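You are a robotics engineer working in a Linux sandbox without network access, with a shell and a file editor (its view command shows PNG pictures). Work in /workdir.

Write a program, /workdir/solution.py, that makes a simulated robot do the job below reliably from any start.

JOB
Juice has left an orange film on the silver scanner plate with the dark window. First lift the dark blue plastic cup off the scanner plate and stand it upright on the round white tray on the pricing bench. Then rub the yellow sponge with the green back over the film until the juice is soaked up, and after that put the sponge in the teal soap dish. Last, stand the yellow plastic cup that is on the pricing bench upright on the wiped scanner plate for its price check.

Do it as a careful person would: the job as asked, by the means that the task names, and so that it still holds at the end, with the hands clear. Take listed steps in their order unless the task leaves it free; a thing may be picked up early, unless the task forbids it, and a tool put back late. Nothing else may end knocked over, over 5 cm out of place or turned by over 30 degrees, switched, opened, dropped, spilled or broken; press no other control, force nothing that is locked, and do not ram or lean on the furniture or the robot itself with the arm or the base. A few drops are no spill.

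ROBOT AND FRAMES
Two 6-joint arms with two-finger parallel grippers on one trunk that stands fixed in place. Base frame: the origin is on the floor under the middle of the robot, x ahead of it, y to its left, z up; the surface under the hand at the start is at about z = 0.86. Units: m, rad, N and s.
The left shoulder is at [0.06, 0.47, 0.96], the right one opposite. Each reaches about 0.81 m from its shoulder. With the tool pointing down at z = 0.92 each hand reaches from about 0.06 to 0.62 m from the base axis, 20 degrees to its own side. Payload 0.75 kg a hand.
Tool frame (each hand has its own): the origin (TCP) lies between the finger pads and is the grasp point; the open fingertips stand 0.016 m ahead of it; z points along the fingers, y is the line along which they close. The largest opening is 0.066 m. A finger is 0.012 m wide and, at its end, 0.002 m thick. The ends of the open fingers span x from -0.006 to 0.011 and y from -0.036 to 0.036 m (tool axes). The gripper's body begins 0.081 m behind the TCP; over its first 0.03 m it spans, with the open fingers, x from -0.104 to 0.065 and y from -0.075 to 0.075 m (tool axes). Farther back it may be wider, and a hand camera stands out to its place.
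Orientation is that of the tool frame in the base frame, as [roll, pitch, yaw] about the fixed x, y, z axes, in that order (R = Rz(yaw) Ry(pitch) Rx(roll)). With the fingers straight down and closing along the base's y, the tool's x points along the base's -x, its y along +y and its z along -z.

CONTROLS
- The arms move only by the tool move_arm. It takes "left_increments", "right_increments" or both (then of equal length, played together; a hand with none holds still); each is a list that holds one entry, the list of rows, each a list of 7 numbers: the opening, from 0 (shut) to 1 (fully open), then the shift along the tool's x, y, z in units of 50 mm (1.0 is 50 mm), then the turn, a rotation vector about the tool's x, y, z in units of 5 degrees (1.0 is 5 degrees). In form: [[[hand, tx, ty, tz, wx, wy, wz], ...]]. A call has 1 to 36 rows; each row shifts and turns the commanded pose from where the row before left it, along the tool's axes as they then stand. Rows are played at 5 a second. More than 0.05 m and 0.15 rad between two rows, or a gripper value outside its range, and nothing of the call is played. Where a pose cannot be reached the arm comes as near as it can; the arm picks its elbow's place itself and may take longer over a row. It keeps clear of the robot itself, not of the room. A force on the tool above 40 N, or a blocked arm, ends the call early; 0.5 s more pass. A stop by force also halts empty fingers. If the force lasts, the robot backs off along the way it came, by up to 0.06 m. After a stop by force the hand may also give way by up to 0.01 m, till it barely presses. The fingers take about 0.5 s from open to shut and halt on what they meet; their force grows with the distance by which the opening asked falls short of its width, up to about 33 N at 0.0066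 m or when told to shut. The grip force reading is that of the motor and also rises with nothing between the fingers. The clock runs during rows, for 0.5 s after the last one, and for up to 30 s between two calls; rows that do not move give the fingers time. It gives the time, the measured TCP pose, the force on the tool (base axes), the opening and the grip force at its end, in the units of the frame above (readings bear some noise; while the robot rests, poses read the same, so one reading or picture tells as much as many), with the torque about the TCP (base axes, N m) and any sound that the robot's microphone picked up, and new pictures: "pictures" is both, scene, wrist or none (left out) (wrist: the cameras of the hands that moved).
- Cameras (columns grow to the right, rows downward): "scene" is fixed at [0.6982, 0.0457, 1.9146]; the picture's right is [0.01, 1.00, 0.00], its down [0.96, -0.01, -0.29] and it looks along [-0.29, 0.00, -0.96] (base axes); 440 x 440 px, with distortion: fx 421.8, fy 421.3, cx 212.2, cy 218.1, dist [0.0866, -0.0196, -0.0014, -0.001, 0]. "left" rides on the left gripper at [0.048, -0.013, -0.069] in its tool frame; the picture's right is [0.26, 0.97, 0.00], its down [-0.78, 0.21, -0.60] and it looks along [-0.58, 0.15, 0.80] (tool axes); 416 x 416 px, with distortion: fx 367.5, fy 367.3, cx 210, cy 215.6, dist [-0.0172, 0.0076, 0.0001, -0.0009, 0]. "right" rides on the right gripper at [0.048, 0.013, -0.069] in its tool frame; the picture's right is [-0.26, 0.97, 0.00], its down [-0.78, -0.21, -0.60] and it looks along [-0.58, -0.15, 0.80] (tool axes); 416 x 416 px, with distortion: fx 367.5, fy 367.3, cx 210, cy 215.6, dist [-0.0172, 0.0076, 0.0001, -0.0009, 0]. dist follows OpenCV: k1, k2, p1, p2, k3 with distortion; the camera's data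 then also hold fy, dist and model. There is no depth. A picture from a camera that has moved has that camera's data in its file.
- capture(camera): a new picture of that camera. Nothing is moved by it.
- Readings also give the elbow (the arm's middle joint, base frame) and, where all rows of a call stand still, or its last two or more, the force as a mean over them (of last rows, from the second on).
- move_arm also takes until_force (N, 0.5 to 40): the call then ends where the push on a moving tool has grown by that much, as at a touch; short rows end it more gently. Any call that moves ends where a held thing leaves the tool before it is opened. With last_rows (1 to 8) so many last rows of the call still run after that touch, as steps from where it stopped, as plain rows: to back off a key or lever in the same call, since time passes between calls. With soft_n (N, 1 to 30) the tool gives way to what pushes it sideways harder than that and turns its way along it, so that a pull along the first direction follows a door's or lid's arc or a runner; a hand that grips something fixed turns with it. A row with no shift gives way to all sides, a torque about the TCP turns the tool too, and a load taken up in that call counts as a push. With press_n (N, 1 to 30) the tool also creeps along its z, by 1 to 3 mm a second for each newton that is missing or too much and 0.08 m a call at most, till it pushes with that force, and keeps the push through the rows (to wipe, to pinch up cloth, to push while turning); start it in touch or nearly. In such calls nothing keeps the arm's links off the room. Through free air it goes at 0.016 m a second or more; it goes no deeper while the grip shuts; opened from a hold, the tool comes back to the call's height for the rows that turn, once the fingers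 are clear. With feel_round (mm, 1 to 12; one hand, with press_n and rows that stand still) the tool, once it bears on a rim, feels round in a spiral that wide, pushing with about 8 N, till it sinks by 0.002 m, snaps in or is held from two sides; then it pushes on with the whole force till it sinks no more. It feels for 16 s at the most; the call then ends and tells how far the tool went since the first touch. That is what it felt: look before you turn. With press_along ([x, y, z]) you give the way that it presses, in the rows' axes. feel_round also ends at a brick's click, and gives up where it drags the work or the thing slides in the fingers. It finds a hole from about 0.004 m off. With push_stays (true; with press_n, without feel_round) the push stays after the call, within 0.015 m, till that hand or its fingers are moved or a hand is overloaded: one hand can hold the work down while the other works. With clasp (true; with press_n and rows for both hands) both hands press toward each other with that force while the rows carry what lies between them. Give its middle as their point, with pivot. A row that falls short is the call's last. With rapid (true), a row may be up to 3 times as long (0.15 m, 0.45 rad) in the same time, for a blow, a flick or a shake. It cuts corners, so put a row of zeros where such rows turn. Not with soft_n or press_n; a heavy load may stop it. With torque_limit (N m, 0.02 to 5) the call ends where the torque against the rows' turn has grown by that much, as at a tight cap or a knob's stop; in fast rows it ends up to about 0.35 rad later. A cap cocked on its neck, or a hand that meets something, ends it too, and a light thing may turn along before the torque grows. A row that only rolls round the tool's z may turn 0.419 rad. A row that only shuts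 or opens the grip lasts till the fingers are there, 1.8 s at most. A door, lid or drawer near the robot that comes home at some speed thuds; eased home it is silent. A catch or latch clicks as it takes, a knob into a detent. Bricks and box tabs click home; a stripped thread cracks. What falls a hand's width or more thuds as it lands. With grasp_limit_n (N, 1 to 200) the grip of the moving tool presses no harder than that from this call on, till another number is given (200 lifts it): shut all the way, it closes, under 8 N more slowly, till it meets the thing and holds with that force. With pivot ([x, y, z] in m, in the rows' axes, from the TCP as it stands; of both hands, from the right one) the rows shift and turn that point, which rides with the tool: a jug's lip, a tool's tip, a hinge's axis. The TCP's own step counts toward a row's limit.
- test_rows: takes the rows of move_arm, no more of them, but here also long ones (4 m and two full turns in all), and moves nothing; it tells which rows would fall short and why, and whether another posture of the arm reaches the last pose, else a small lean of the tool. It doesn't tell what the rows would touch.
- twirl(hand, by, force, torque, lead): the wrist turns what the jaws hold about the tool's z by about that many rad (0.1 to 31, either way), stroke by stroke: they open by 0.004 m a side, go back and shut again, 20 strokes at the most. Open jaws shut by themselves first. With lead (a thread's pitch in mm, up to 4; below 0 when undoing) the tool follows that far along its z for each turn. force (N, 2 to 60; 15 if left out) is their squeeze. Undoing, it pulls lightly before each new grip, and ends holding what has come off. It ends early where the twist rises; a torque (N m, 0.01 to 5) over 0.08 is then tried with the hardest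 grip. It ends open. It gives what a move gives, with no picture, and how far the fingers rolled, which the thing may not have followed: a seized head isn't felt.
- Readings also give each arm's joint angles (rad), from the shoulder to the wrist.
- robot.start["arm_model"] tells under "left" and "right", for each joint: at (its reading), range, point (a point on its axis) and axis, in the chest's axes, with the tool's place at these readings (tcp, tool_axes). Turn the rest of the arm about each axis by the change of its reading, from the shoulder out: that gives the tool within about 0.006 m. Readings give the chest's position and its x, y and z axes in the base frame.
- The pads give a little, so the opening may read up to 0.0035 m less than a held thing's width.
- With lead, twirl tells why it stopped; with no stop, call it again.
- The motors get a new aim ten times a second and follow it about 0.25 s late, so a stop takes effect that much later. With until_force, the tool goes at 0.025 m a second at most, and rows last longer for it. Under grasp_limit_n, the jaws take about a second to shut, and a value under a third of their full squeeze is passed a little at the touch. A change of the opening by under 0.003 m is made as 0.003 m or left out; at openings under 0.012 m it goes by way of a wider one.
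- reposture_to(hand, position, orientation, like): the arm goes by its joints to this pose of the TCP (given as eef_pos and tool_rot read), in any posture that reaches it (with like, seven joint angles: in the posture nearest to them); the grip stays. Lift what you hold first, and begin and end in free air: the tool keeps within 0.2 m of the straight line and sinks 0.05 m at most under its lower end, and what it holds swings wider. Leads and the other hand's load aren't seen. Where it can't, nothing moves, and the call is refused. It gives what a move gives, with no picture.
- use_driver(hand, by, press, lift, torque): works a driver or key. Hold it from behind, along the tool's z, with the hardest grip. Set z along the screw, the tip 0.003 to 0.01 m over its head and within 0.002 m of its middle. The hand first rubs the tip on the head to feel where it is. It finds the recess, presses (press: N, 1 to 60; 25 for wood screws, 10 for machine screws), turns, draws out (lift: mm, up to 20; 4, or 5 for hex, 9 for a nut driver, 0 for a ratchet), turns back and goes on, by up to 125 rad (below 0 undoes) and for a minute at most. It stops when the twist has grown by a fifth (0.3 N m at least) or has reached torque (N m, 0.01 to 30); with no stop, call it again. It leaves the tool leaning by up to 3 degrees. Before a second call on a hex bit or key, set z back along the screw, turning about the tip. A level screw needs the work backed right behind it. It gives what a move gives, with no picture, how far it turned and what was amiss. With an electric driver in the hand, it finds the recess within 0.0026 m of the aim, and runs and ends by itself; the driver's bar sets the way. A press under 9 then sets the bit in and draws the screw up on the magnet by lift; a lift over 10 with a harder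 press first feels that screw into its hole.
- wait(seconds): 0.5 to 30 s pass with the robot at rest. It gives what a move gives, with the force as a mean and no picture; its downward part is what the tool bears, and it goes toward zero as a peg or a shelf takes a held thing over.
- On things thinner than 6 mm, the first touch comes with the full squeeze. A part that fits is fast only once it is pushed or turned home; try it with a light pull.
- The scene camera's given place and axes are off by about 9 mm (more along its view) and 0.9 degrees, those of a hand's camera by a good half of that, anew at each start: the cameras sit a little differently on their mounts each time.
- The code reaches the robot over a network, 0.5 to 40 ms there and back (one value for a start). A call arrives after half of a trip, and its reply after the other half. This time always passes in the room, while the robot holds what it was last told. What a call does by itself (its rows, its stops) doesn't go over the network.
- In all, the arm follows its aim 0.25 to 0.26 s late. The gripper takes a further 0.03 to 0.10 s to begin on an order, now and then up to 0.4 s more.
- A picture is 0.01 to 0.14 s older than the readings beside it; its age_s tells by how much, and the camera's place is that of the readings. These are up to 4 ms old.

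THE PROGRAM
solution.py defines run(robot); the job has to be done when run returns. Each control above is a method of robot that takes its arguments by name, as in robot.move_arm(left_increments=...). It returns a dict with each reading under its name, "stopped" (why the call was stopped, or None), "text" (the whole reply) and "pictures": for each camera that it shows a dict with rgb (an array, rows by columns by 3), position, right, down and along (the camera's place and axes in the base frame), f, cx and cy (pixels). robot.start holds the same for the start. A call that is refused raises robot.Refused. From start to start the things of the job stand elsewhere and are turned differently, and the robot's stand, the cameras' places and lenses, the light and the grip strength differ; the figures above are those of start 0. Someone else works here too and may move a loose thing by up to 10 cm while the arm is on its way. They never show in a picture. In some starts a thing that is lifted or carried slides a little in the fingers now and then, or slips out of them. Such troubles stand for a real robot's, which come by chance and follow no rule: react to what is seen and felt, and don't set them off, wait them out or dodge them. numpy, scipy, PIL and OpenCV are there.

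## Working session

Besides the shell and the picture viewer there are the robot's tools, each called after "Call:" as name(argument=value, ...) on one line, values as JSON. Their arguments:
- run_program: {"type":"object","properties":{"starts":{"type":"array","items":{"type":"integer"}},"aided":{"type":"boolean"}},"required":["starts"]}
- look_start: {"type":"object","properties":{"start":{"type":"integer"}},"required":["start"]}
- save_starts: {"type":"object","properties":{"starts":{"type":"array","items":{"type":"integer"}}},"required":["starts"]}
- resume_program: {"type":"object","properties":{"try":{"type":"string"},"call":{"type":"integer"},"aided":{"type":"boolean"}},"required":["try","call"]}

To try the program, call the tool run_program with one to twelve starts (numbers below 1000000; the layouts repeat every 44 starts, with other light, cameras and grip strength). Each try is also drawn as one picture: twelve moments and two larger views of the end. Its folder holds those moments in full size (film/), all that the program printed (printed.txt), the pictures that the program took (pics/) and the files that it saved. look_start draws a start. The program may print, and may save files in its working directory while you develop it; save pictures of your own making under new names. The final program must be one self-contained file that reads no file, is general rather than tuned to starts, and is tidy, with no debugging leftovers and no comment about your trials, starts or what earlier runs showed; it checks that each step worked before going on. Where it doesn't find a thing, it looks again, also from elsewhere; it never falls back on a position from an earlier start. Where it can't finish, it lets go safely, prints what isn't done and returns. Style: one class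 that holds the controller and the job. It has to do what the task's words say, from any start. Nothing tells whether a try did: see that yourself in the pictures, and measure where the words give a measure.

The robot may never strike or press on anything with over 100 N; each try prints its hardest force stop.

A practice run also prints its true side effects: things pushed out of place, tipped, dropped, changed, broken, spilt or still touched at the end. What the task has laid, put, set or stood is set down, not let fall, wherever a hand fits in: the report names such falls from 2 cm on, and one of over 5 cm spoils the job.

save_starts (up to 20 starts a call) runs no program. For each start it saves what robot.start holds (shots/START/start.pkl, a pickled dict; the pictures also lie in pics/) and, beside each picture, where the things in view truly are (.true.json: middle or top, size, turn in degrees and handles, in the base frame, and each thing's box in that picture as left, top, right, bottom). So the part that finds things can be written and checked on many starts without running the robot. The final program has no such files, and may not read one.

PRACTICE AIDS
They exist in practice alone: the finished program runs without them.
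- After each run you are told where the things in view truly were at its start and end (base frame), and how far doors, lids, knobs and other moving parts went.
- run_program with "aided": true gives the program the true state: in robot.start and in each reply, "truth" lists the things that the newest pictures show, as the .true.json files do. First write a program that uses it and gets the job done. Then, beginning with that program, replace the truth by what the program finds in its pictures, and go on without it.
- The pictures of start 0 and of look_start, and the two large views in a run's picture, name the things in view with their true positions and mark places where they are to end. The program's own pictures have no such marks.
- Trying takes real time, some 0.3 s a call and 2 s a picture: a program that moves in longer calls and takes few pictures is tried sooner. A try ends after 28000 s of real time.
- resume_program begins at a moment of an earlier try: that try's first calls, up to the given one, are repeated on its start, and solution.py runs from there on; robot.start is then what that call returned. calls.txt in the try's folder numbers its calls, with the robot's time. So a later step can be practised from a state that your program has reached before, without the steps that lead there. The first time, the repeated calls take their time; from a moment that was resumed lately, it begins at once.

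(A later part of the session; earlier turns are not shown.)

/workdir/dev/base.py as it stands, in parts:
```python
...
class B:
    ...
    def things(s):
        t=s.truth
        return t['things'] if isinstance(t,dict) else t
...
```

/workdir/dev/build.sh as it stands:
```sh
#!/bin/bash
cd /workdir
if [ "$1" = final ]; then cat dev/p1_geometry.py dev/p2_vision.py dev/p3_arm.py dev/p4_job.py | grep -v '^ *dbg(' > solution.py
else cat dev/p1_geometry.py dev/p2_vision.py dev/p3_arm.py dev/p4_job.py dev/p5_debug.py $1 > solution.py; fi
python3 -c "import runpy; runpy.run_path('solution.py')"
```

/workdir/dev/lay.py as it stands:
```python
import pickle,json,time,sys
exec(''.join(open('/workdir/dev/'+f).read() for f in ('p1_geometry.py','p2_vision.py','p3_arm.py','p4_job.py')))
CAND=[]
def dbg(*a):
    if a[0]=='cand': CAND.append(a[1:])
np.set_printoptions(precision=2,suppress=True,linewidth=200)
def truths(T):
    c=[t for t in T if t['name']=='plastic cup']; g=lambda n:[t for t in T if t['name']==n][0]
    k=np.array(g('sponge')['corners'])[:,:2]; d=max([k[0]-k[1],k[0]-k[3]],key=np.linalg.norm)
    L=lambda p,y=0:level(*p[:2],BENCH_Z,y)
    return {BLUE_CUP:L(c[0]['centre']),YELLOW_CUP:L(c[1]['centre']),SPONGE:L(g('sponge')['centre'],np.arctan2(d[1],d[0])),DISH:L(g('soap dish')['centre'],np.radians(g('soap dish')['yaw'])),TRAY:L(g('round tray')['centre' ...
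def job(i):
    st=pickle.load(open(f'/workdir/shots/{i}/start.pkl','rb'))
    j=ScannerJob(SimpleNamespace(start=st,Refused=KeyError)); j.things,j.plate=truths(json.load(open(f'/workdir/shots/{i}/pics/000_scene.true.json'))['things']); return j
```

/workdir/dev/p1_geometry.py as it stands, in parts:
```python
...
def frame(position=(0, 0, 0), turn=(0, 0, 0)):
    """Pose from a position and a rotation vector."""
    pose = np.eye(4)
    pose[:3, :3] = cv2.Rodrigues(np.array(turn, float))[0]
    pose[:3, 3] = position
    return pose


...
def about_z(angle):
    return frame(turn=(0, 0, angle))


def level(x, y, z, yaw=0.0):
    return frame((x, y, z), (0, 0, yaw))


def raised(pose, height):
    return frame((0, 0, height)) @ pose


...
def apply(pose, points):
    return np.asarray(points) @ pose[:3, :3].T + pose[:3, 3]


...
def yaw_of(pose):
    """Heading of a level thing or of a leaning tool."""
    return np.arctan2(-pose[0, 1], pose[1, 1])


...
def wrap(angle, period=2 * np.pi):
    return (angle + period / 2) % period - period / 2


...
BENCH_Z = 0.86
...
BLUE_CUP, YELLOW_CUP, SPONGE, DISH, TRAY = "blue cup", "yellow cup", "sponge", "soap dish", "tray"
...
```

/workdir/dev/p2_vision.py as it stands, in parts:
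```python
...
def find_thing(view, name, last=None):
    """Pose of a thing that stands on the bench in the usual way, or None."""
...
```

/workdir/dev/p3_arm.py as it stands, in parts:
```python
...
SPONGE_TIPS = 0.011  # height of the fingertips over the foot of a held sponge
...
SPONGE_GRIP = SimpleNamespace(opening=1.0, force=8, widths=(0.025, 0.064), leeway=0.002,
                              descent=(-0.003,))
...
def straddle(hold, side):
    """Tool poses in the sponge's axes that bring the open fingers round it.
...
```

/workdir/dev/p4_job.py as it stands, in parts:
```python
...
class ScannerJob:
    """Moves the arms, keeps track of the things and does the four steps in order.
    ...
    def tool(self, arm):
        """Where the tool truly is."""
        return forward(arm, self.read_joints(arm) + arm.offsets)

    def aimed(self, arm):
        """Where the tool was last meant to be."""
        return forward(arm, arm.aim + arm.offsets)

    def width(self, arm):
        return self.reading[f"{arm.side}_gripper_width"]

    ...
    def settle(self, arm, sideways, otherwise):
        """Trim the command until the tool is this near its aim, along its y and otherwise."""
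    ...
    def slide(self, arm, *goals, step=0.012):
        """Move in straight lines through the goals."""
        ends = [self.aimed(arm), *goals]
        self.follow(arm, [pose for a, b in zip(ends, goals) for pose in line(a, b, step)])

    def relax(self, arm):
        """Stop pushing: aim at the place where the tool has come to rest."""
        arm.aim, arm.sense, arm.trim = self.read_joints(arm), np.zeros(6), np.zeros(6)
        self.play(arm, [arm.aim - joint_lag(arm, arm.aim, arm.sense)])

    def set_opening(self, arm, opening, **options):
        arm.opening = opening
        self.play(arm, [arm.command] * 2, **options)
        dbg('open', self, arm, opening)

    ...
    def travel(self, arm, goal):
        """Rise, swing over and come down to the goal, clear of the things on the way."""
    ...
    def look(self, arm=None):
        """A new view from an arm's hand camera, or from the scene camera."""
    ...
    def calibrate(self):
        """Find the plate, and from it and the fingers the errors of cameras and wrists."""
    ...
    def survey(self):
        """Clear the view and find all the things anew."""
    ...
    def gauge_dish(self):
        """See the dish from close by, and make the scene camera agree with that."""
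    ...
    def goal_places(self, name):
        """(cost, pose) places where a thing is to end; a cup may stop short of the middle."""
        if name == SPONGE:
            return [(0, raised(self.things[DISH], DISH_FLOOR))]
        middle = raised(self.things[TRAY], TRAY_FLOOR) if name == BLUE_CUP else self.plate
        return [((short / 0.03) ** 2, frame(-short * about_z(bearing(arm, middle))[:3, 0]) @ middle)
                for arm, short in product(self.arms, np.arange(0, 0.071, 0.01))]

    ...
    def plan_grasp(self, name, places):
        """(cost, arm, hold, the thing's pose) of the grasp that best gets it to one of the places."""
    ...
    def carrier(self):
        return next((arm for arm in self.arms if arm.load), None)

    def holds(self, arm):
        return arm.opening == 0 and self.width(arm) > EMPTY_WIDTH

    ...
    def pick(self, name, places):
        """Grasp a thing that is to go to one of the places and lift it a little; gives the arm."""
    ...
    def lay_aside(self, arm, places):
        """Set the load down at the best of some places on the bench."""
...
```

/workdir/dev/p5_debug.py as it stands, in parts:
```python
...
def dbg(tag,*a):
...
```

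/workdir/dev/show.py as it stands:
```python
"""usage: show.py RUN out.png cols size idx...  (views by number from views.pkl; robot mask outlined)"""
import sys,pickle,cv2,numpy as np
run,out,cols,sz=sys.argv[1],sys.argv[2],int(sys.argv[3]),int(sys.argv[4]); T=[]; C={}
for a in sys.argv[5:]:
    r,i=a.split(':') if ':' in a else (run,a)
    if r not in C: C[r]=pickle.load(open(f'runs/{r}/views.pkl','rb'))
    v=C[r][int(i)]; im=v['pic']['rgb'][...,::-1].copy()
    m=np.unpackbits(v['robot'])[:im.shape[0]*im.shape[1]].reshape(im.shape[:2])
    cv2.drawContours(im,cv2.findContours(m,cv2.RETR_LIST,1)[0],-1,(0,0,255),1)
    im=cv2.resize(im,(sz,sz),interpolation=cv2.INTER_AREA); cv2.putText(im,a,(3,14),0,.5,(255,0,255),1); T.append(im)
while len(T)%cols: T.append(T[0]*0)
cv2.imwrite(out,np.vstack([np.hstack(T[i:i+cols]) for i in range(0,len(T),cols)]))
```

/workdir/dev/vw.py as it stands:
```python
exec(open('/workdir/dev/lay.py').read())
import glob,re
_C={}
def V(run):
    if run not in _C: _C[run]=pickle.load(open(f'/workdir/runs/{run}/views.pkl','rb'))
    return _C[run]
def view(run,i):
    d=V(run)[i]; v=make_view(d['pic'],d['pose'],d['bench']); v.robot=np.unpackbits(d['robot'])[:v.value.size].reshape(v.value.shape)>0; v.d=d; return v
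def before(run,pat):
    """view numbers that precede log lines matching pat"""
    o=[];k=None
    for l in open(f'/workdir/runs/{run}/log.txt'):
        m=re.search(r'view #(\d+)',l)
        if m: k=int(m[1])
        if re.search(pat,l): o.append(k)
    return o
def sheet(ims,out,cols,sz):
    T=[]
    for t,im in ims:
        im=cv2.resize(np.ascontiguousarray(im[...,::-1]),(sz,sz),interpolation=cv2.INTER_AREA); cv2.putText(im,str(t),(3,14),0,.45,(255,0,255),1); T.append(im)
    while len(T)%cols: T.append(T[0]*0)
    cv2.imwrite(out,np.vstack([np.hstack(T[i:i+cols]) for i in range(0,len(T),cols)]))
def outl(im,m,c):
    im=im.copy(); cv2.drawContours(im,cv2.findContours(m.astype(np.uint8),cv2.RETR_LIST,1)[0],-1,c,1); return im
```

```bash
cd /workdir; grep -A24 -m1 'STEP stand the yellow' runs/013_start28/log.txt | grep -v 'look 0' | cut -c1-120; grep -B7 -m1 'STEP stand the yellow' runs/013_start28/log.txt | cut -c1-140; echo; awk '$1>=84 && $1<=181' runs/013_start63/log.txt | grep -v 'look 0\|find \(blue\|yellow\)\|follow r\|view #[0-9]* [a-z]* $\|settle' | cut -c1-120
```

```text
84 200s find sponge [0.98] (284 96 861 y-72)
85 204s follow l 18 (292 101 890 y-72) e[0.6 1.8 -0.3] r0.3 F[2 -2 8] w66.1/0
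86 204s view #28 left sp(280 99 876 top892)
87 207s open l 0.0 (292 101 888 y-72) e[0.2 1.9 -1.6] r0.4 F[2 -1 6] w48.3/5
88 208s follow l 3 (290 102 922 y-72) e[-1.1 0.5 -3.7] r0.2 F[0 1 -11] w46.5/4
89 208s view #29 left sp(279 100 908 top925)
89 208s holds 0 (291 100 892 y-72)
90 214s follow l 26 (573 107 914 y-32) e[-0.1 1.4 -3.1] r0.3 F[-19 13 0] w45.1/5
91 214s view #30 left sp(563 102 898 top916)
91 214s holds 0 (574 106 884 y-32)
93 225s follow l 49 (610 88 889 y-32) e[3.5 5.6 2.1] r0.7 F[-23 19 2] w45.1/6
94 227s follow l 3 (605 85 918 y-32) e[1.3 1.1 -3.5] r0.3 F[5 -3 -7] w45.1/5
95 227s view #31 left sp(596 80 904 top921)
95 227s holds 0 (607 84 889 y-32)
96 234s follow l 32 (299 279 923 y-39) e[1.9 -1.4 -2.9] r0.6 F[10 -10 -4] w45.1/5
97 234s view #32 scene sp(290 277 907 top925)
101 246s view #33 right sp(289 279 906 top924)
104 251s film [0 0 0]
106 263s STEP put the sponge in the soap dish
107 268s follow l 24 (426 157 938 y-71) e[1.7 -0.2 -2.6] r0.3 F[2 -3 6] w45.1/5
108 268s view #35 left sp(416 153 923 top941)
108 268s holds 0 (427 155 908 y-71)
109 268s find soap dish [0.98] (424 159 860 y-72)
110 270s follow l 7 (428 159 901 y-71) e[0.0 2.0 -0.5] r0.3 F[2 -2 8] w45.1/5
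111 270s view #37 left sp(417 155 887 top905)
111 270s lags [-1.0] 0
113 272s open l 1.0 (429 159 902 y-71) e[0.4 1.0 0.4] r0.3 F[2 -1 1] w66.1/0
114 275s follow l 7 (428 160 947 y-71) e[-0.8 -0.2 -2.9] r0.3 F[0 -1 -10] w66.1/0
115 280s open l 0.0 (428 160 950 y-71) e[-0.7 0.5 -0.7] r0.3 F[6 -5 0] w2.4/16
116 280s view #38 left sp(403 149 912 top938)
116 280s release 0.0024 0
116 280s TROUBLE the sponge has stuck between the fingers
116 280s STEP put the sponge in the soap dish
117 281s follow l 3 (427 158 941 y-71) e[0.6 0.1 0.1] r0.1 F[1 -2 7] w2.1/15
118 281s view #39 left sp(398 146 905 top929)
118 281s holds 0 (427 156 911 y-71)
119 281s find soap dish [] None
120 287s follow l 24 (300 281 923 y-38) e[1.4 0.7 -2.4] r0.4 F[14 -8 0] w2.1/14
121 287s view #41 scene sp(282 263 886 top912)
121 287s find soap dish [0.94] (427 157 860 y-71)
122 292s follow l 23 (427 159 940 y-71) e[0.4 0.9 -1.1] r0.1 F[2 -2 7] w2.1/14
123 292s view #42 left sp(398 146 905 top927)
123 292s holds 0 (428 157 910 y-71)
124 294s follow l 7 (430 159 907 y-70) e[1.0 4.1 5.1] r0.9 F[4 -2 11] w1.8/14
125 294s view #43 left sp(399 146 893 top922)
125 294s lags [5.0] 0
127 297s open l 1.0 (434 161 908 y-69) e[-1.0 3.8 1.5] r1.1 F[1 2 0] w65.5/0
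128 299s follow l 7 (433 161 952 y-70) e[-0.6 2.6 -3.8] r0.5 F[-1 0 -10] w65.8/0
129 304s open l 0.0 (433 160 955 y-70) e[-0.3 2.7 -1.1] r0.4 F[1 1 -8] w0.0/18
130 304s view #44 left sp(377 137 897 top924) so(399 149 872 t0)
130 304s release 0 0
132 314s follow l 46 (222 673 1070 y51) e[-0.7 -0.7 -0.1] r0.4 F[8 8 4] w65.8/0
133 314s find soap dish [0.48 0.91] (407 149 860 y109)
133 314s find sponge [0.07 0.07 0.06 0.11 0.1 0.1 0.04 0.04 0.04 0.78 0.81 0.76] (389 141 860 y117)
133 314s survey tr(327 -233 860 y-0) so(407 149 860 y109) bl(337 -249 866 y-14) ye(642 412 860 y-1) sp(390 141 875 y117)
133 314s STEP put the sponge in the soap dish
135 326s follow l 46 (308 196 1049 y-43) e[0.8 0.6 -1.4] r0.6 F[-10 12 -7] w65.8/0
137 327s find soap dish [0.95] (409 149 859 y108)
137 327s gauge (407 149 860 y109) (409 149 859 y108)
138 331s follow l 18 (378 170 950 y-63) e[-0.2 2.0 -0.9] r0.4 F[2 -2 6] w65.8/0
139 331s find sponge [0.55 0.66 0.66 0.66] (396 131 861 y-65)
140 333s follow l 5 (396 134 915 y-64) e[-0.9 0.9 -1.9] r0.7 F[-14 13 -1] w65.8/0
141 333s view #48 left sp(383 136 895 top921)
141 333s find sponge [0.81 0.8 0.34 0.8] (396 139 867 y-61)
142 337s follow l 14 (388 137 917 y-61) e[0.2 1.4 -0.4] r0.2 F[3 -2 8] w65.8/0
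143 337s view #49 left sp(385 137 894 top919)
143 337s find sponge [0.61 0.69 0.69 0.69] (408 141 858 y-62)
144 341s follow l 18 (405 146 900 y-61) e[0.5 3.8 6.0] r0.3 F[9 -7 21] w65.8/0
149 345s view #50 left sp(384 143 911 top947) so(397 146 881 t15)
150 351s open l 0.0 (403 142 898 y-61) e[2.6 -0.4 4.1] r1.0 F[-6 3 28] w65.1/7
152 354s open l 1.0 (403 143 900 y-61) e[-0.6 0.2 2.0] r0.4 F[-7 6 -2] w66.1/0
153 356s follow l 7 (403 143 944 y-60) e[-0.8 1.2 -3.6] r0.5 F[0 1 -10] w66.1/0
154 361s open l 0.0 (405 142 950 y-60) e[0.8 1.6 2.1] r0.2 F[4 -4 -1] w2.4/14
155 361s view #51 left sp(394 146 904 top939) so(400 146 872 t0)
155 361s release 0.0024 0
155 361s TROUBLE the sponge has stuck between the fingers
155 361s STEP put the sponge in the soap dish
156 363s follow l 7 (410 152 940 y-72) e[-0.3 2.0 2.4] r0.3 F[4 -3 9] w2.4/15
157 363s view #52 left sp(397 151 900 top935)
157 363s holds 0 (411 150 913 y-72)
158 363s find soap dish [] None
159 369s follow l 24 (499 321 923 y-19) e[0.9 0.5 -0.3] r0.2 F[10 -4 0] w2.1/14
160 369s view #54 scene sp(478 294 891 top923) so(414 182 872 t0)
160 369s find soap dish [0.94] (425 183 860 y-67)
161 374s follow l 21 (425 185 935 y-66) e[0.2 1.2 -2.6] r0.7 F[1 1 5] w1.8/13
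162 374s view #55 left sp(432 205 903 top926)
162 374s holds 0 (426 184 908 y-66)
163 374s find soap dish [] None
164 380s follow l 24 (498 359 922 y-14) e[0.3 -1.5 -1.2] r0.4 F[12 -4 1] w1.0/11
165 380s view #57 scene sp(470 333 891 top922)
165 380s find soap dish [0.93] (425 183 860 y-67)
166 384s TEXT stopped in row 18 (left hand): the held thing left the tool; the commanded pose is now the measured one
166 384s TROUBLE left arm: stopped in row 18 (left hand): the held thing left the tool; the commanded pose is now the me
168 387s open l 1.0 (446 219 942 y-55) e[-0.6 0.3 -0.9] r0.1 F[-6 5 -3] w65.8/0
169 389s follow l 7 (445 219 989 y-55) e[-1.7 -0.2 -3.4] r0.5 F[-1 0 -9] w65.8/0
170 394s open l 0.0 (445 219 991 y-55) e[-1.4 -0.1 -1.0] r0.5 F[12 -8 -1] w0.0/18
171 394s view #58 left sp(432 261 890 top920)
171 394s release 0 0
173 405s follow l 48 (219 674 1068 y52) e[-1.3 2.1 -1.7] r0.9 F[9 10 4] w66.1/0
174 405s find soap dish [0.93] (425 183 860 y-66)
174 405s find sponge [0.07 0.07 0.06 0.11 0.1 0.1 0.04 0.04 0.04 0.58 0.29 0.54] (442 264 860 y-18)
174 405s survey tr(329 -234 860 y-0) so(425 183 860 y-66) bl(339 -249 866 y-5) ye(644 412 860 y6) sp(442 264 860 y-18)
174 405s STEP put the sponge in the soap dish
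176 415s follow l 43 (320 223 1048 y-38) e[-2.0 0.3 -2.1] r0.9 F[-10 10 -5] w66.1/0
178 416s find soap dish [0.91] (424 182 860 y-66)
178 416s gauge (425 183 860 y-66) (424 182 860 y-66)
179 421s follow l 20 (410 279 934 y-18) e[-2.8 4.2 -2.5] r0.8 F[2 -2 8] w66.1/0
180 421s find sponge [0.47 0.47 0.33 0.47] (452 264 858 y168)
180 421s TROUBLE the sponge is no longer where it was
```

```bash
cd /workdir; grep 'STEP\|survey' runs/013_start28/log.txt | sed -n '5,12p;$p' | cut -c1-150; grep 'find soap' runs/013_start28/log.txt | sed -n 3,9p; grep -h 'open . 0.0' runs/013_start2[36]/log.txt | awk '{print $NF}' | tr '\n' ' '; python3 dev/show.py 013_start63 /tmp/a12.png 5 270 37 38 39 58 59
```

```text
106 255s STEP put the sponge in the soap dish
120 285s survey tr(337 -259 860 y-0) bl(322 -225 866 y1) ye(684 365 860 y5) sp(367 414 860 y63)
120 285s STEP put the sponge in the soap dish
136 319s survey tr(337 -259 860 y-0) bl(322 -224 866 y-1) ye(684 365 860 y5) sp(367 414 860 y63)
136 319s STEP put the sponge in the soap dish
152 354s survey tr(337 -259 860 y-0) bl(322 -224 866 y1) ye(684 365 860 y5) sp(367 414 860 y62)
152 354s STEP put the sponge in the soap dish
168 388s survey tr(337 -259 860 y-0) bl(322 -225 866 y-2) ye(684 365 860 y5) sp(367 414 860 y62)
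312 696s STEP put the sponge in the soap dish
78 180s find soap dish [0.97] (370 401 860 y63)
110 264s find soap dish [0.93] (368 406 860 y57)
120 285s find soap dish [] None
121 285s find soap dish [] None
125 297s find soap dish [] None
128 302s find soap dish [] None
131 308s find soap dish [] None
w4.8/17 w0.0/0 w51.8/5 w0.3/0 w9.8/17 w0.0/0 w5.5/17 w0.0/21 w46.2/5 w0.0/0 w7.7/16 w0.0/0 
```

View /tmp/a12.png

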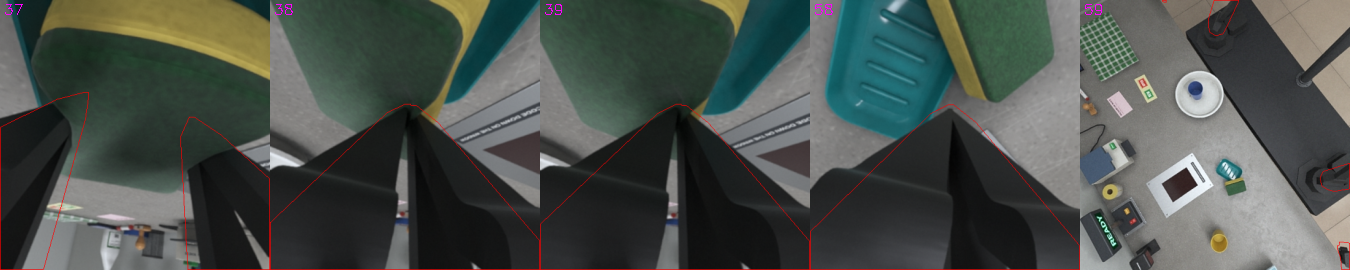

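```bash
cd /workdir; cat > dev/x4.py <<'E'

def _sp(self,arm):
    self.look(arm); t=[t for t in _S['truth'] if t['name']=='sponge']
    if not t: return '?'
    t=t[0]; d=apply(about_z(-yaw_of(self.tool(arm))),np.array(t['centre'])-self.tool(arm)[:3,3])*1e3
    return '%.0f,%.0f,%.0f+%.0f'%(d[0],d[1],t['centre'][2]*1e3-860,(t['top_z']-t['centre'][2])*1e3)
def _let(self,arm):
    o=[len(_V),_sp(self,arm)]; self.relax(arm); self.set_opening(arm,1.0); o.append(_sp(self,arm))
    for h in(0.012,0.012,0.02,0.035):
        self.slide(arm,raised(self.aimed(arm),h),step=0.008); o.append(_sp(self,arm))
    self.set_opening(arm,0.0); dbg('REL',*o,self.width(arm))
    if self.holds(arm): raise RuntimeError('stuck')
    arm.load,arm.opening=None,1.0
ScannerJob.let_go=_let
def _exp(self):
    self.calibrate(); self.film=np.zeros((0,3)); self.survey(); self.gauge_dish(); dish=self.things[DISH]
    for k in range(7):
        try:
            arm=self.carrier() or self.pick(SPONGE,self.goal_places(SPONGE))
            self.lay_aside(arm,self.goal_places(SPONGE))
        except RuntimeError as e:
            dbg('TROUBLE',str(e))
            if self.carrier() and not self.holds(self.carrier()): self.carrier().load=None
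            if not self.carrier():
                self.survey(); self.things.setdefault(DISH,dish)
                if SPONGE not in self.things: break
ScannerJob.run=_exp
E
dev/build.sh dev/x4.py
```

```text
(no output)
```

Call:
run_program(starts=[63,11], aided=true)

```text
start 63: the program ran to its end; ended at 264 s after 185 calls; force stops 0; side effects: sponge is still touched; picture: runs/014_start63/film.png
truly, at the start (base frame, m): plastic cup middle [0.56, 0.04, 0.912], turned -90.0 degrees; round tray middle [0.319, -0.236, 0.876], turned 86.0 degrees; sponge middle [0.271, 0.097, 0.876]; soap dish middle [0.418, 0.156, 0.872], turned -71.0 degrees; plastic cup middle [0.631, 0.409, 0.91], turned 83.0 degrees; scanner plate top [0.66, 0.1, 0.862], turned -90.0 degrees
truly, at the end (base frame, m): plastic cup middle [0.56, 0.04, 0.912], turned -90.0 degrees; round tray middle [0.319, -0.236, 0.876], turned 86.0 degrees; sponge middle [0.415, 0.157, 0.964]; soap dish middle [0.418, 0.156, 0.872], turned -71.0 degrees; plastic cup middle [0.631, 0.409, 0.91], turned 83.0 degrees; scanner plate top [0.66, 0.1, 0.862], turned -90.0 degrees; tea towel middle [0.593, -0.75, 0.863], its own corners [[0.473, -0.913, 0.861], [0.478, -0.911, 0.863], [0.477, -0.905, 0.864], [0.477, -0.9, 0.866]], 27% lying open; promotion sticker middle [0.537, -0.465, 0.861], turned -94.0 degrees
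truly, parts that move: barcode scanner trigger turns from 0 (shut) to 12 (open) degrees: -0 at the start, -0 to -0 on the way, -0 at the end; print key slides from 0 (shut) to 3 (open) mm: -0 at the start, -0 to -0 on the way, -0 at the end; printer lid turns from 0 (shut) to 95 (open) degrees: -0 at the start, -0 to -0 on the way, -0 at the end

start 11: the program ran to its end; ended at 263 s after 184 calls; force stops 0; side effects: sponge is still touched; picture: runs/014_start11/film.png
truly, at the start (base frame, m): plastic cup middle [0.566, 0.094, 0.912], turned -149.0 degrees; round tray middle [0.335, -0.173, 0.876], turned -76.0 degrees; sponge middle [0.275, 0.092, 0.876]; soap dish middle [0.402, 0.419, 0.872], turned -78.0 degrees; plastic cup middle [0.602, 0.294, 0.91], turned -6.0 degrees; scanner plate top [0.66, 0.15, 0.862], turned -90.0 degrees
truly, at the end (base frame, m): plastic cup middle [0.566, 0.094, 0.912], turned -149.0 degrees; round tray middle [0.335, -0.173, 0.876], turned -76.0 degrees; sponge middle [0.404, 0.419, 0.965]; soap dish middle [0.402, 0.419, 0.872], turned -78.0 degrees; plastic cup middle [0.602, 0.294, 0.91], turned -6.0 degrees; scanner plate top [0.66, 0.15, 0.862], turned -90.0 degrees; tea towel middle [0.593, -0.7, 0.863], its own corners [[0.473, -0.863, 0.861], [0.478, -0.861, 0.863], [0.477, -0.855, 0.864], [0.477, -0.85, 0.866]], 27% lying open
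truly, parts that move: barcode scanner trigger turns from 0 (shut) to 12 (open) degrees: -0 at the start, -0 to -0 on the way, -0 at the end; price checker switch turns from -12 (shut) to 12 (open) degrees: 12 at the start, 12 to 12 on the way, 12 at the end; print key slides from 0 (shut) to 3 (open) mm: -0 at the start, -0 to -0 on the way, -0 at the end; printer lid turns from 0 (shut) to 95 (open) degrees: -0 at the start, -0 to -0 on the way, -0 at the end
```

```bash
cd /workdir; grep -h 'REL\|TROUBLE\|Error' runs/014_*/log.txt | cut -c1-150
```

```text
71 161s REL 21 8,0,29+19 7,1,31+21 8,-0,33+20 8,0,32+21 8,6,40+26 8,7,73+27 0.0007
99 193s REL 34 3,-0,31+25 5,1,30+22 5,-0,37+22 4,0,50+22 5,1,69+23 5,0,104+22 0.0465
99 193s TROUBLE stuck
116 206s REL 42 4,1,30+22 5,1,30+21 4,0,39+23 4,0,50+23 4,-1,69+23 5,0,106+22 0.0476
116 206s TROUBLE stuck
133 220s REL 50 5,-0,30+21 5,1,31+19 5,0,39+23 5,0,50+23 5,0,70+23 4,-0,105+23 0.0479
133 220s TROUBLE stuck
150 235s REL 58 5,0,30+22 5,1,31+21 3,0,32+20 5,-1,35+20 6,-0,54+20 6,-1,90+19 0.0353
150 235s TROUBLE stuck
167 249s REL 66 6,0,25+20 5,-1,30+20 6,0,36+19 5,-0,48+24 5,-0,68+24 5,1,102+24 0.0465
167 249s TROUBLE stuck
184 263s REL 74 6,-1,27+18 4,0,30+16 4,-0,37+19 4,-1,49+19 4,-0,70+19 4,-0,104+18 0.0479
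184 263s TROUBLE stuck
72 162s REL 21 2,-11,29+19 2,-12,31+21 3,-11,34+18 3,-12,32+20 1,-3,38+27 3,-4,73+27 0
100 194s REL 34 1,-12,32+24 -0,-10,32+22 1,-12,41+21 1,-11,53+22 0,-11,74+21 1,-11,109+21 0.0469
100 194s TROUBLE stuck
117 208s REL 42 1,-12,31+22 0,-12,32+21 1,-13,41+22 1,-12,52+22 1,-12,72+22 1,-11,107+22 0.0486
117 208s TROUBLE stuck
134 223s REL 50 1,-11,31+22 -1,-11,32+18 -0,-12,41+20 -1,-12,53+20 -0,-12,72+20 -0,-12,107+20 0.0483
134 223s TROUBLE stuck
151 237s REL 58 -0,-11,32+20 -2,-10,32+18 -1,-11,37+21 -1,-11,49+23 -2,-11,69+24 -1,-12,104+23 0.0465
151 237s TROUBLE stuck
168 251s REL 66 -2,-11,28+22 -2,-10,31+19 -2,-11,38+21 -2,-11,50+21 -3,-11,70+21 -2,-11,104+22 0.0479
168 251s TROUBLE stuck
185 264s REL 74 -2,-12,28+21 -2,-11,31+20 -2,-12,35+22 -2,-12,47+23 -3,-11,66+23 -3,-12,102+23 0.0465
185 264s TROUBLE stuck
```

```bash
cd /workdir; python3 dev/show.py 014_start63 /tmp/a13.png 5 280 22 24 25 26 39 014_start11:22 014_start11:24 014_start11:25 014_start11:26 014_start11:39; python3 - <<'E'
import json,numpy as np
for i in (0,4,8,9,11,19,23,28):
    T=json.load(open(f'/workdir/shots/{i}/pics/000_scene.true.json'))['things']; t=[t for t in T if t['name']=='sponge'][0]; k=np.array(t['corners'])
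    print(i,[round(np.linalg.norm((k[a]-k[a-1])[:2])*1e3,1) for a in range(4)],k[:,2],list(t))
E
```

```text
0 [np.float64(89.7), np.float64(59.4), np.float64(89.7), np.float64(59.4)] [0.863 0.877 0.889 0.863] ['name', 'centre', 'corners', 'top_z', 'box']
4 [np.float64(89.7), np.float64(60.5), np.float64(89.7), np.float64(60.5)] [0.889 0.863 0.863 0.877] ['name', 'centre', 'corners', 'top_z', 'box']
8 [np.float64(60.5), np.float64(89.3), np.float64(60.5), np.float64(89.3)] [0.877 0.889 0.863 0.863] ['name', 'centre', 'corners', 'top_z', 'box']
9 [np.float64(60.0), np.float64(89.6), np.float64(60.0), np.float64(89.6)] [0.863 0.863 0.863 0.889] ['name', 'centre', 'corners', 'top_z', 'box']
11 [np.float64(60.0), np.float64(89.6), np.float64(60.0), np.float64(89.6)] [0.863 0.889 0.863 0.863] ['name', 'centre', 'corners', 'top_z', 'box']
19 [np.float64(59.8), np.float64(90.1), np.float64(59.8), np.float64(90.1)] [0.863 0.863 0.877 0.889] ['name', 'centre', 'corners', 'top_z', 'box']
23 [np.float64(89.3), np.float64(59.4), np.float64(89.3), np.float64(59.4)] [0.889 0.863 0.863 0.877] ['name', 'centre', 'corners', 'top_z', 'box']
28 [np.float64(90.2), np.float64(60.1), np.float64(90.2), np.float64(60.1)] [0.889 0.863 0.863 0.877] ['name', 'centre', 'corners', 'top_z', 'box']
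```

View /tmp/a13.png

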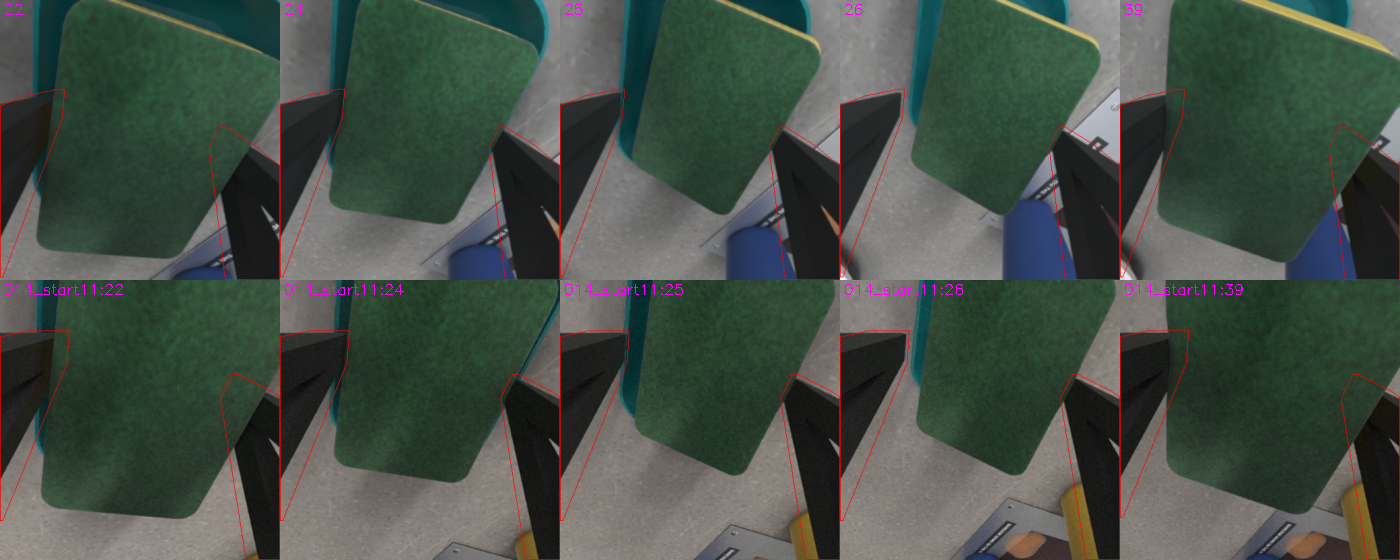

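```bash
cd /workdir; cat > dev/x4.py <<'E'

def _sp(self,arm):
    self.look(arm); t=[t for t in _S['truth'] if t['name']=='sponge']
    if not t: return '?'
    t=t[0]; d=apply(about_z(-yaw_of(self.tool(arm))),np.array(t['centre'])-self.tool(arm)[:3,3])*1e3
    _S['z']=t['top_z']
    return '%.0f,%.0f+%.0f'%(d[1],t['centre'][2]*1e3-860,(t['top_z']-t['centre'][2])*1e3)
def _let(self,arm):
    o=[len(_V),round(self.width(arm)*1e3),_sp(self,arm)]; self.relax(arm); self.set_opening(arm,1.0); A=self.aimed(arm)
    self.slide(arm,raised(A,0.045) if _S['up'] else A@frame((0,0,0.045/A[2,2])),step=0.008); o.append(_sp(self,arm))
    dbg('REL',_S['tag'],*o,'STUCK' if _S['z']>_S['lim'] else '')
    if _S['z']>_S['lim']:
        self.slide(arm,raised(self.aimed(arm),0.02)); self.set_opening(arm,0.3); self.set_opening(arm,1.0)
    arm.load,arm.opening=None,1.0
ScannerJob.let_go=_let
_VAR=[(8,0.011,-0.003,1),(8,0.011,-0.003,0),(4,0.015,0.003,0)]
def _exp(self):
    global SPONGE_TIPS
    self.calibrate(); self.film=np.zeros((0,3)); self.survey(); self.gauge_dish(); dish=self.things[DISH]; home=self.things[SPONGE]
    for k in range(12):
        v=(2-k//2)%len(_VAR); SPONGE_GRIP.force,SPONGE_TIPS,h,_S['up']=_VAR[v]; SPONGE_GRIP.descent=(h,)
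        _S['tag']='V%d%s'%(v,'bench' if k%2 else 'dish'); _S['lim']=0.897 if k%2 else 0.918
        try:
            places=[(0,home)] if k%2 else self.goal_places(SPONGE)
            self.lay_aside(self.pick(SPONGE,places),places)
            if _S['z']>_S['lim']: raise RuntimeError('')
        except RuntimeError as e:
            if str(e): dbg('TROUBLE',_S['tag'],str(e))
            for a in self.arms: a.load=None; a.opening=1.0
            self.survey(); self.things.setdefault(DISH,dish)
            if SPONGE not in self.things: break
ScannerJob.run=_exp
E
dev/build.sh dev/x4.py
```

```text
(no output)
```

Call:
run_program(starts=[63,11,9], aided=true)

```text
start 63: the program ran to its end; ended at 505 s after 281 calls; force stops 0; side effects: none; picture: runs/015_start63/film.png
truly, at the start (base frame, m): plastic cup middle [0.56, 0.04, 0.912], turned -90.0 degrees; round tray middle [0.319, -0.236, 0.876], turned 86.0 degrees; sponge middle [0.271, 0.097, 0.876]; soap dish middle [0.418, 0.156, 0.872], turned -71.0 degrees; plastic cup middle [0.631, 0.409, 0.91], turned 83.0 degrees; scanner plate top [0.66, 0.1, 0.862], turned -90.0 degrees
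truly, at the end (base frame, m): plastic cup middle [0.56, 0.04, 0.912], turned -90.0 degrees; round tray middle [0.319, -0.236, 0.876], turned 86.0 degrees; sponge middle [0.266, 0.104, 0.876]; soap dish middle [0.424, 0.155, 0.872], turned -72.0 degrees; plastic cup middle [0.631, 0.409, 0.91], turned 83.0 degrees; scanner plate top [0.66, 0.1, 0.862], turned -90.0 degrees; tea towel middle [0.593, -0.75, 0.863], its own corners [[0.473, -0.913, 0.861], [0.478, -0.911, 0.863], [0.477, -0.905, 0.864], [0.477, -0.9, 0.866]], 27% lying open; promotion sticker middle [0.537, -0.465, 0.861], turned -94.0 degrees
truly, parts that move: barcode scanner trigger turns from 0 (shut) to 12 (open) degrees: -0 at the start, -0 to -0 on the way, -0 at the end; print key slides from 0 (shut) to 3 (open) mm: -0 at the start, -0 to -0 on the way, -0 at the end; printer lid turns from 0 (shut) to 95 (open) degrees: -0 at the start, -0 to -0 on the way, -0 at the end

start 11: the program ran to its end; ended at 386 s after 183 calls; force stops 0; side effects: none; picture: runs/015_start11/film.png
truly, at the start (base frame, m): plastic cup middle [0.566, 0.094, 0.912], turned -149.0 degrees; round tray middle [0.335, -0.173, 0.876], turned -76.0 degrees; sponge middle [0.275, 0.092, 0.876]; soap dish middle [0.402, 0.419, 0.872], turned -78.0 degrees; plastic cup middle [0.602, 0.294, 0.91], turned -6.0 degrees; scanner plate top [0.66, 0.15, 0.862], turned -90.0 degrees
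truly, at the end (base frame, m): plastic cup middle [0.566, 0.094, 0.912], turned -149.0 degrees; round tray middle [0.335, -0.173, 0.876], turned -76.0 degrees; sponge middle [0.278, 0.095, 0.893]; soap dish middle [0.401, 0.42, 0.872], turned -78.0 degrees; plastic cup middle [0.602, 0.294, 0.91], turned -6.0 degrees; scanner plate top [0.66, 0.15, 0.862], turned -90.0 degrees; tea towel middle [0.593, -0.7, 0.863], its own corners [[0.473, -0.863, 0.861], [0.478, -0.861, 0.863], [0.477, -0.855, 0.864], [0.477, -0.85, 0.866]], 27% lying open
truly, parts that move: barcode scanner trigger turns from 0 (shut) to 12 (open) degrees: -0 at the start, -0 to -0 on the way, -0 at the end; price checker switch turns from -12 (shut) to 12 (open) degrees: 12 at the start, 12 to 12 on the way, 12 at the end; print key slides from 0 (shut) to 3 (open) mm: -0 at the start, -0 to -0 on the way, -0 at the end; printer lid turns from 0 (shut) to 95 (open) degrees: -0 at the start, -0 to -0 on the way, -0 at the end

start 9: the program ran to its end; ended at 492 s after 220 calls; force stops 0; side effects: none; picture: runs/015_start9/film.png
truly, at the start (base frame, m): plastic cup middle [0.56, 0.09, 0.912], turned -90.0 degrees; round tray middle [0.472, -0.128, 0.876], turned -162.0 degrees; sponge middle [0.265, 0.119, 0.876]; soap dish middle [0.363, 0.278, 0.872], turned -81.0 degrees; plastic cup middle [0.577, 0.352, 0.91], turned 0.0 degrees; scanner plate top [0.66, 0.15, 0.862], turned -90.0 degrees
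truly, at the end (base frame, m): plastic cup middle [0.56, 0.09, 0.912], turned -90.0 degrees; round tray middle [0.472, -0.128, 0.876], turned -162.0 degrees; sponge middle [0.264, 0.124, 0.893]; soap dish middle [0.359, 0.277, 0.872], turned -80.0 degrees; plastic cup middle [0.577, 0.352, 0.91], turned 0.0 degrees; scanner plate top [0.66, 0.15, 0.862], turned -90.0 degrees; tea towel middle [0.593, -0.7, 0.863], its own corners [[0.473, -0.863, 0.861], [0.478, -0.861, 0.863], [0.477, -0.855, 0.864], [0.477, -0.85, 0.866]], 27% lying open
truly, parts that move: barcode scanner trigger turns from 0 (shut) to 12 (open) degrees: -0 at the start, -0 to -0 on the way, -0 at the end; price checker switch turns from -12 (shut) to 12 (open) degrees: 12 at the start, 12 to 12 on the way, 12 at the end; print key slides from 0 (shut) to 3 (open) mm: -0 at the start, -0 to -0 on the way, -0 at the end; printer lid turns from 0 (shut) to 95 (open) degrees: -0 at the start, -0 to -0 on the way, -0 at the end
```

```bash
cd /workdir; grep -h 'REL\|TROUBLE\|Error' runs/015_*/log.txt | cut -d' ' -f4- | cut -c1-90
```

```text
V2dish 21 57 1,34+17 9,48+27 STUCK
V2bench left arm: stopped in row 5 (left hand): the held thing left the tool; the commande
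V1dish 36 45 0,31+24 0,72+21 STUCK
V1bench 46 46 -5,16+16 -5,16+16 
V0dish 55 47 1,30+21 8,39+26 STUCK
V0bench 65 34 -8,22+30 3,33+32 STUCK
V2dish 21 55 -11,32+17 -4,32+23 
V2bench left arm: stopped in row 5 (left hand): the held thing left the tool; the commande
V1dish 35 45 -11,31+25 -11,71+22 STUCK
V1bench 45 15 3,16+19 25,16+16 
V0dish the sponge is no longer where it was
V0bench 56 47 -11,16+16 -11,16+16 
V2dish 65 56 -10,34+16 -10,32+19 
V2bench 74 53 -11,19+19 3,16+16 
V1dish 83 46 -11,27+18 -10,31+22 
V1bench 92 46 -11,16+16 -10,16+16 
V0dish 101 47 -11,29+18 -7,31+23 
V0bench 110 49 -11,17+17 -11,16+16 
V2dish 21 54 -2,32+17 -2,32+18 
V2bench 30 52 -1,17+19 8,31+30 STUCK
V1dish 40 48 -2,29+18 -2,32+18 
V1bench 49 45 -2,16+19 -2,16+16 
V0dish 58 47 -2,28+17 -9,37+28 STUCK
V0bench 68 26 -1,29+36 -3,33+32 STUCK
V2dish the sponge is no longer where it was
V2bench the sponge is no longer where it was
V1dish the sponge is no longer where it was
V1bench the sponge is no longer where it was
V0dish the sponge is no longer where it was
V0bench the sponge is no longer where it was
```

```bash
cd /workdir; cat > /tmp/s2.py <<'E'
exec(open('dev/vw.py').read())
ims=[]
for r,i in(('014_start63',17),('014_start63',18),('014_start63',23),('014_start63',26),('015_start63',22),('015_start9',31),('015_start9',59),('015_start11',22)):
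    d=V(r)[i]; im=(255*(d['pic']['rgb']/255.)**0.55).astype(np.uint8); ims.append((f'{r[2:3]}{r[9:]}:{i}',im))
    t=[t for t in d['truth'] if t['name']=='sponge'][0]; T=d['tools']['left']; L=np.linalg.inv(level(*T[:3,3],yaw_of(T)))
    print(r,i,(apply(L,np.array([t['centre']]+t['corners']))*1e3).round().astype(int).tolist())
sheet(ims,'/tmp/a14.png',4,340)
E
python3 /tmp/s2.py
```

```text
014_start63 17 [[1, -11, -10], [47, 16, -23], [-43, 21, -23], [-45, -39, -9], [44, -45, -23]]
014_start63 18 [[1, -12, -10], [47, 17, -23], [-41, 22, -22], [-45, -40, -22], [43, -44, 3]]
014_start63 23 [[3, -11, -15], [49, 17, -25], [-42, 21, -6], [-45, -39, -6], [47, -43, -24]]
014_start63 26 [[3, -4, -41], [49, 26, -40], [-40, 32, -41], [-45, -33, -42], [44, -39, -41]]
015_start63 22 [[-2, -4, -59], [41, 30, -65], [-48, 26, -63], [-45, -39, -53], [45, -33, -54]]
015_start9 31 [[5, 8, -44], [49, 40, -45], [-40, 40, -39], [-40, -25, -42], [49, -25, -48]]
015_start9 59 [[4, -9, -42], [50, 22, -44], [-40, 25, -36], [-42, -40, -40], [47, -43, -47]]
015_start11 22 [[10, 9, -44], [52, 44, -45], [-37, 39, -43], [-34, -26, -43], [57, -21, -44]]
```

View /tmp/a14.png

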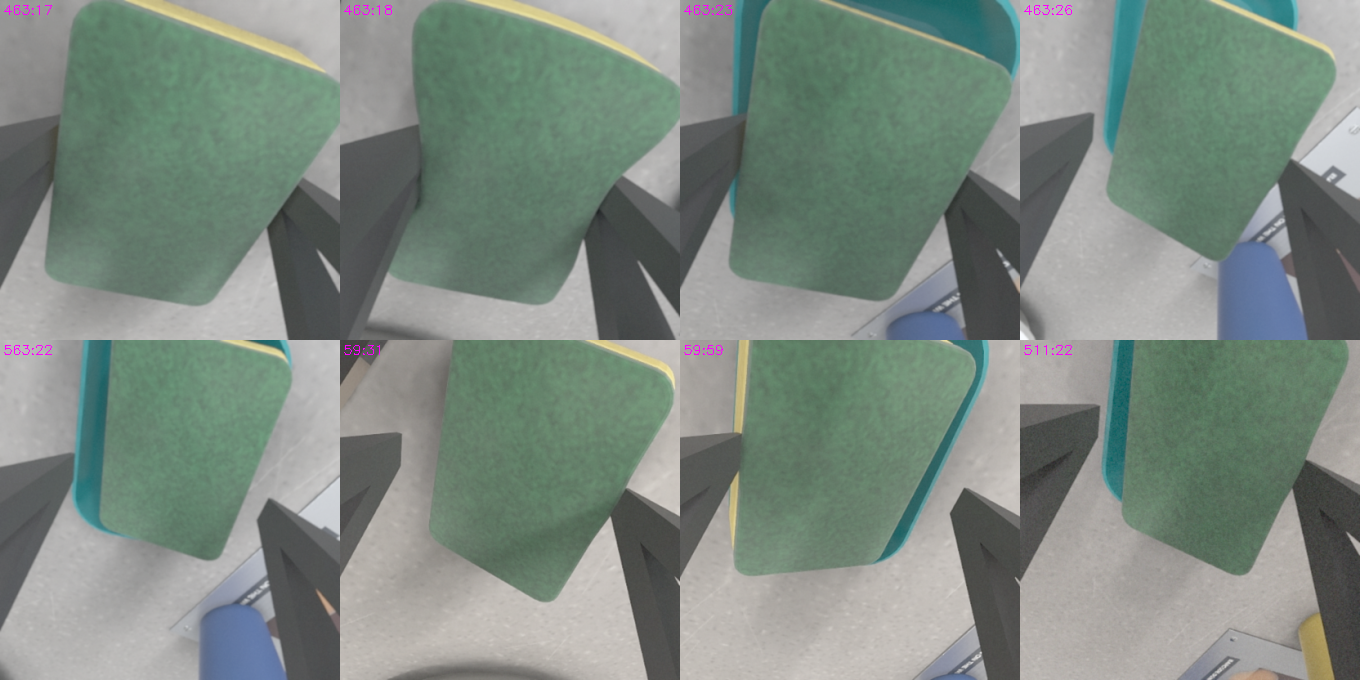

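```bash
cd /workdir; cat > dev/x5.py <<'E'

def _sp(self,arm):
    self.look(arm); t=[t for t in _S['truth'] if t['name']=='sponge']
    if not t: return '?'
    t=t[0]; d=apply(about_z(-yaw_of(self.tool(arm))),np.array(t['centre'])-self.tool(arm)[:3,3])*1e3
    _S['z']=t['top_z']
    return '%.0f,%.0f+%.0f'%(d[1],t['centre'][2]*1e3-860,(t['top_z']-t['centre'][2])*1e3)
def _exp(self):
    self.calibrate(); self.film=np.zeros((0,3)); self.survey()
    _,arm,hold,pose=self.plan_grasp(SPONGE,self.goal_places(SPONGE)); self.travel(arm,raised(pose@hold,0.045))
    for k in range(24):
        v=k%3; side=1 if k%2 else -1
        p=find_thing(self.look(arm),SPONGE,pose)
        if p is None: dbg('REL','lost'); return
        pose=level(*p[:2,3],BENCH_Z,yaw_of(pose)+wrap(yaw_of(p)-yaw_of(pose),np.pi))
        above,beside,*on=[pose@q for q in straddle(hold,side)]
        self.slide(arm,above,beside,step=0.007); self.settle(arm,0.004,0.003); self.slide(arm,*on,step=0.006); self.settle(arm,0.004,0.003)
        if v: self.set_opening(arm,0.0,grasp_limit_n=8); self.slide(arm,raised(self.aimed(arm),0.02),self.aimed(arm)); self.set_opening(arm,1.0)
        self.slide(arm,raised(self.aimed(arm),0.045),step=0.008 if v<2 else 0.03)
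        s=_sp(self,arm); dbg('REL','V%d'%v,side,s,'STUCK' if _S['z']>0.896 else '')
        if _S['z']>0.896:
            self.slide(arm,raised(self.aimed(arm),0.012)); self.set_opening(arm,0.3); a=_sp(self,arm); self.set_opening(arm,1.0); dbg('REL','->',a,_sp(self,arm))
ScannerJob.run=_exp
E
dev/build.sh dev/x5.py
```

```text
(no output)
```

Call:
run_program(starts=[63,9], aided=true)

```text
start 63: the program ran to its end; ended at 497 s after 264 calls; force stops 0; side effects: none; picture: runs/016_start63/film.png
truly, at the start (base frame, m): plastic cup middle [0.56, 0.04, 0.912], turned -90.0 degrees; round tray middle [0.319, -0.236, 0.876], turned 86.0 degrees; sponge middle [0.271, 0.097, 0.876]; soap dish middle [0.418, 0.156, 0.872], turned -71.0 degrees; plastic cup middle [0.631, 0.409, 0.91], turned 83.0 degrees; scanner plate top [0.66, 0.1, 0.862], turned -90.0 degrees
truly, at the end (base frame, m): plastic cup middle [0.56, 0.04, 0.912], turned -90.0 degrees; round tray middle [0.319, -0.236, 0.876], turned 86.0 degrees; sponge middle [0.286, 0.109, 0.876]; soap dish middle [0.418, 0.156, 0.872], turned -71.0 degrees; plastic cup middle [0.631, 0.409, 0.91], turned 83.0 degrees; scanner plate top [0.66, 0.1, 0.862], turned -90.0 degrees; tea towel middle [0.593, -0.75, 0.863], its own corners [[0.473, -0.913, 0.861], [0.478, -0.911, 0.863], [0.477, -0.905, 0.864], [0.477, -0.9, 0.866]], 27% lying open; promotion sticker middle [0.537, -0.465, 0.861], turned -94.0 degrees
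truly, parts that move: barcode scanner trigger turns from 0 (shut) to 12 (open) degrees: -0 at the start, -0 to -0 on the way, -0 at the end; print key slides from 0 (shut) to 3 (open) mm: -0 at the start, -0 to -0 on the way, -0 at the end; printer lid turns from 0 (shut) to 95 (open) degrees: -0 at the start, -0 to -0 on the way, -0 at the end

start 9: the program ran to its end; ended at 483 s after 252 calls; force stops 0; side effects: none; picture: runs/016_start9/film.png
truly, at the start (base frame, m): plastic cup middle [0.56, 0.09, 0.912], turned -90.0 degrees; round tray middle [0.472, -0.128, 0.876], turned -162.0 degrees; sponge middle [0.265, 0.119, 0.876]; soap dish middle [0.363, 0.278, 0.872], turned -81.0 degrees; plastic cup middle [0.577, 0.352, 0.91], turned 0.0 degrees; scanner plate top [0.66, 0.15, 0.862], turned -90.0 degrees
truly, at the end (base frame, m): plastic cup middle [0.56, 0.09, 0.912], turned -90.0 degrees; round tray middle [0.472, -0.128, 0.876], turned -162.0 degrees; sponge middle [0.301, 0.126, 0.876]; soap dish middle [0.363, 0.278, 0.872], turned -81.0 degrees; plastic cup middle [0.577, 0.352, 0.91], turned 0.0 degrees; scanner plate top [0.66, 0.15, 0.862], turned -90.0 degrees; tea towel middle [0.593, -0.7, 0.863], its own corners [[0.473, -0.863, 0.861], [0.478, -0.861, 0.863], [0.477, -0.855, 0.864], [0.477, -0.85, 0.866]], 27% lying open
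truly, parts that move: barcode scanner trigger turns from 0 (shut) to 12 (open) degrees: -0 at the start, -0 to -0 on the way, -0 at the end; price checker switch turns from -12 (shut) to 12 (open) degrees: 12 at the start, 12 to 12 on the way, 12 at the end; print key slides from 0 (shut) to 3 (open) mm: -0 at the start, -0 to -0 on the way, -0 at the end; printer lid turns from 0 (shut) to 95 (open) degrees: -0 at the start, -0 to -0 on the way, -0 at the end
```

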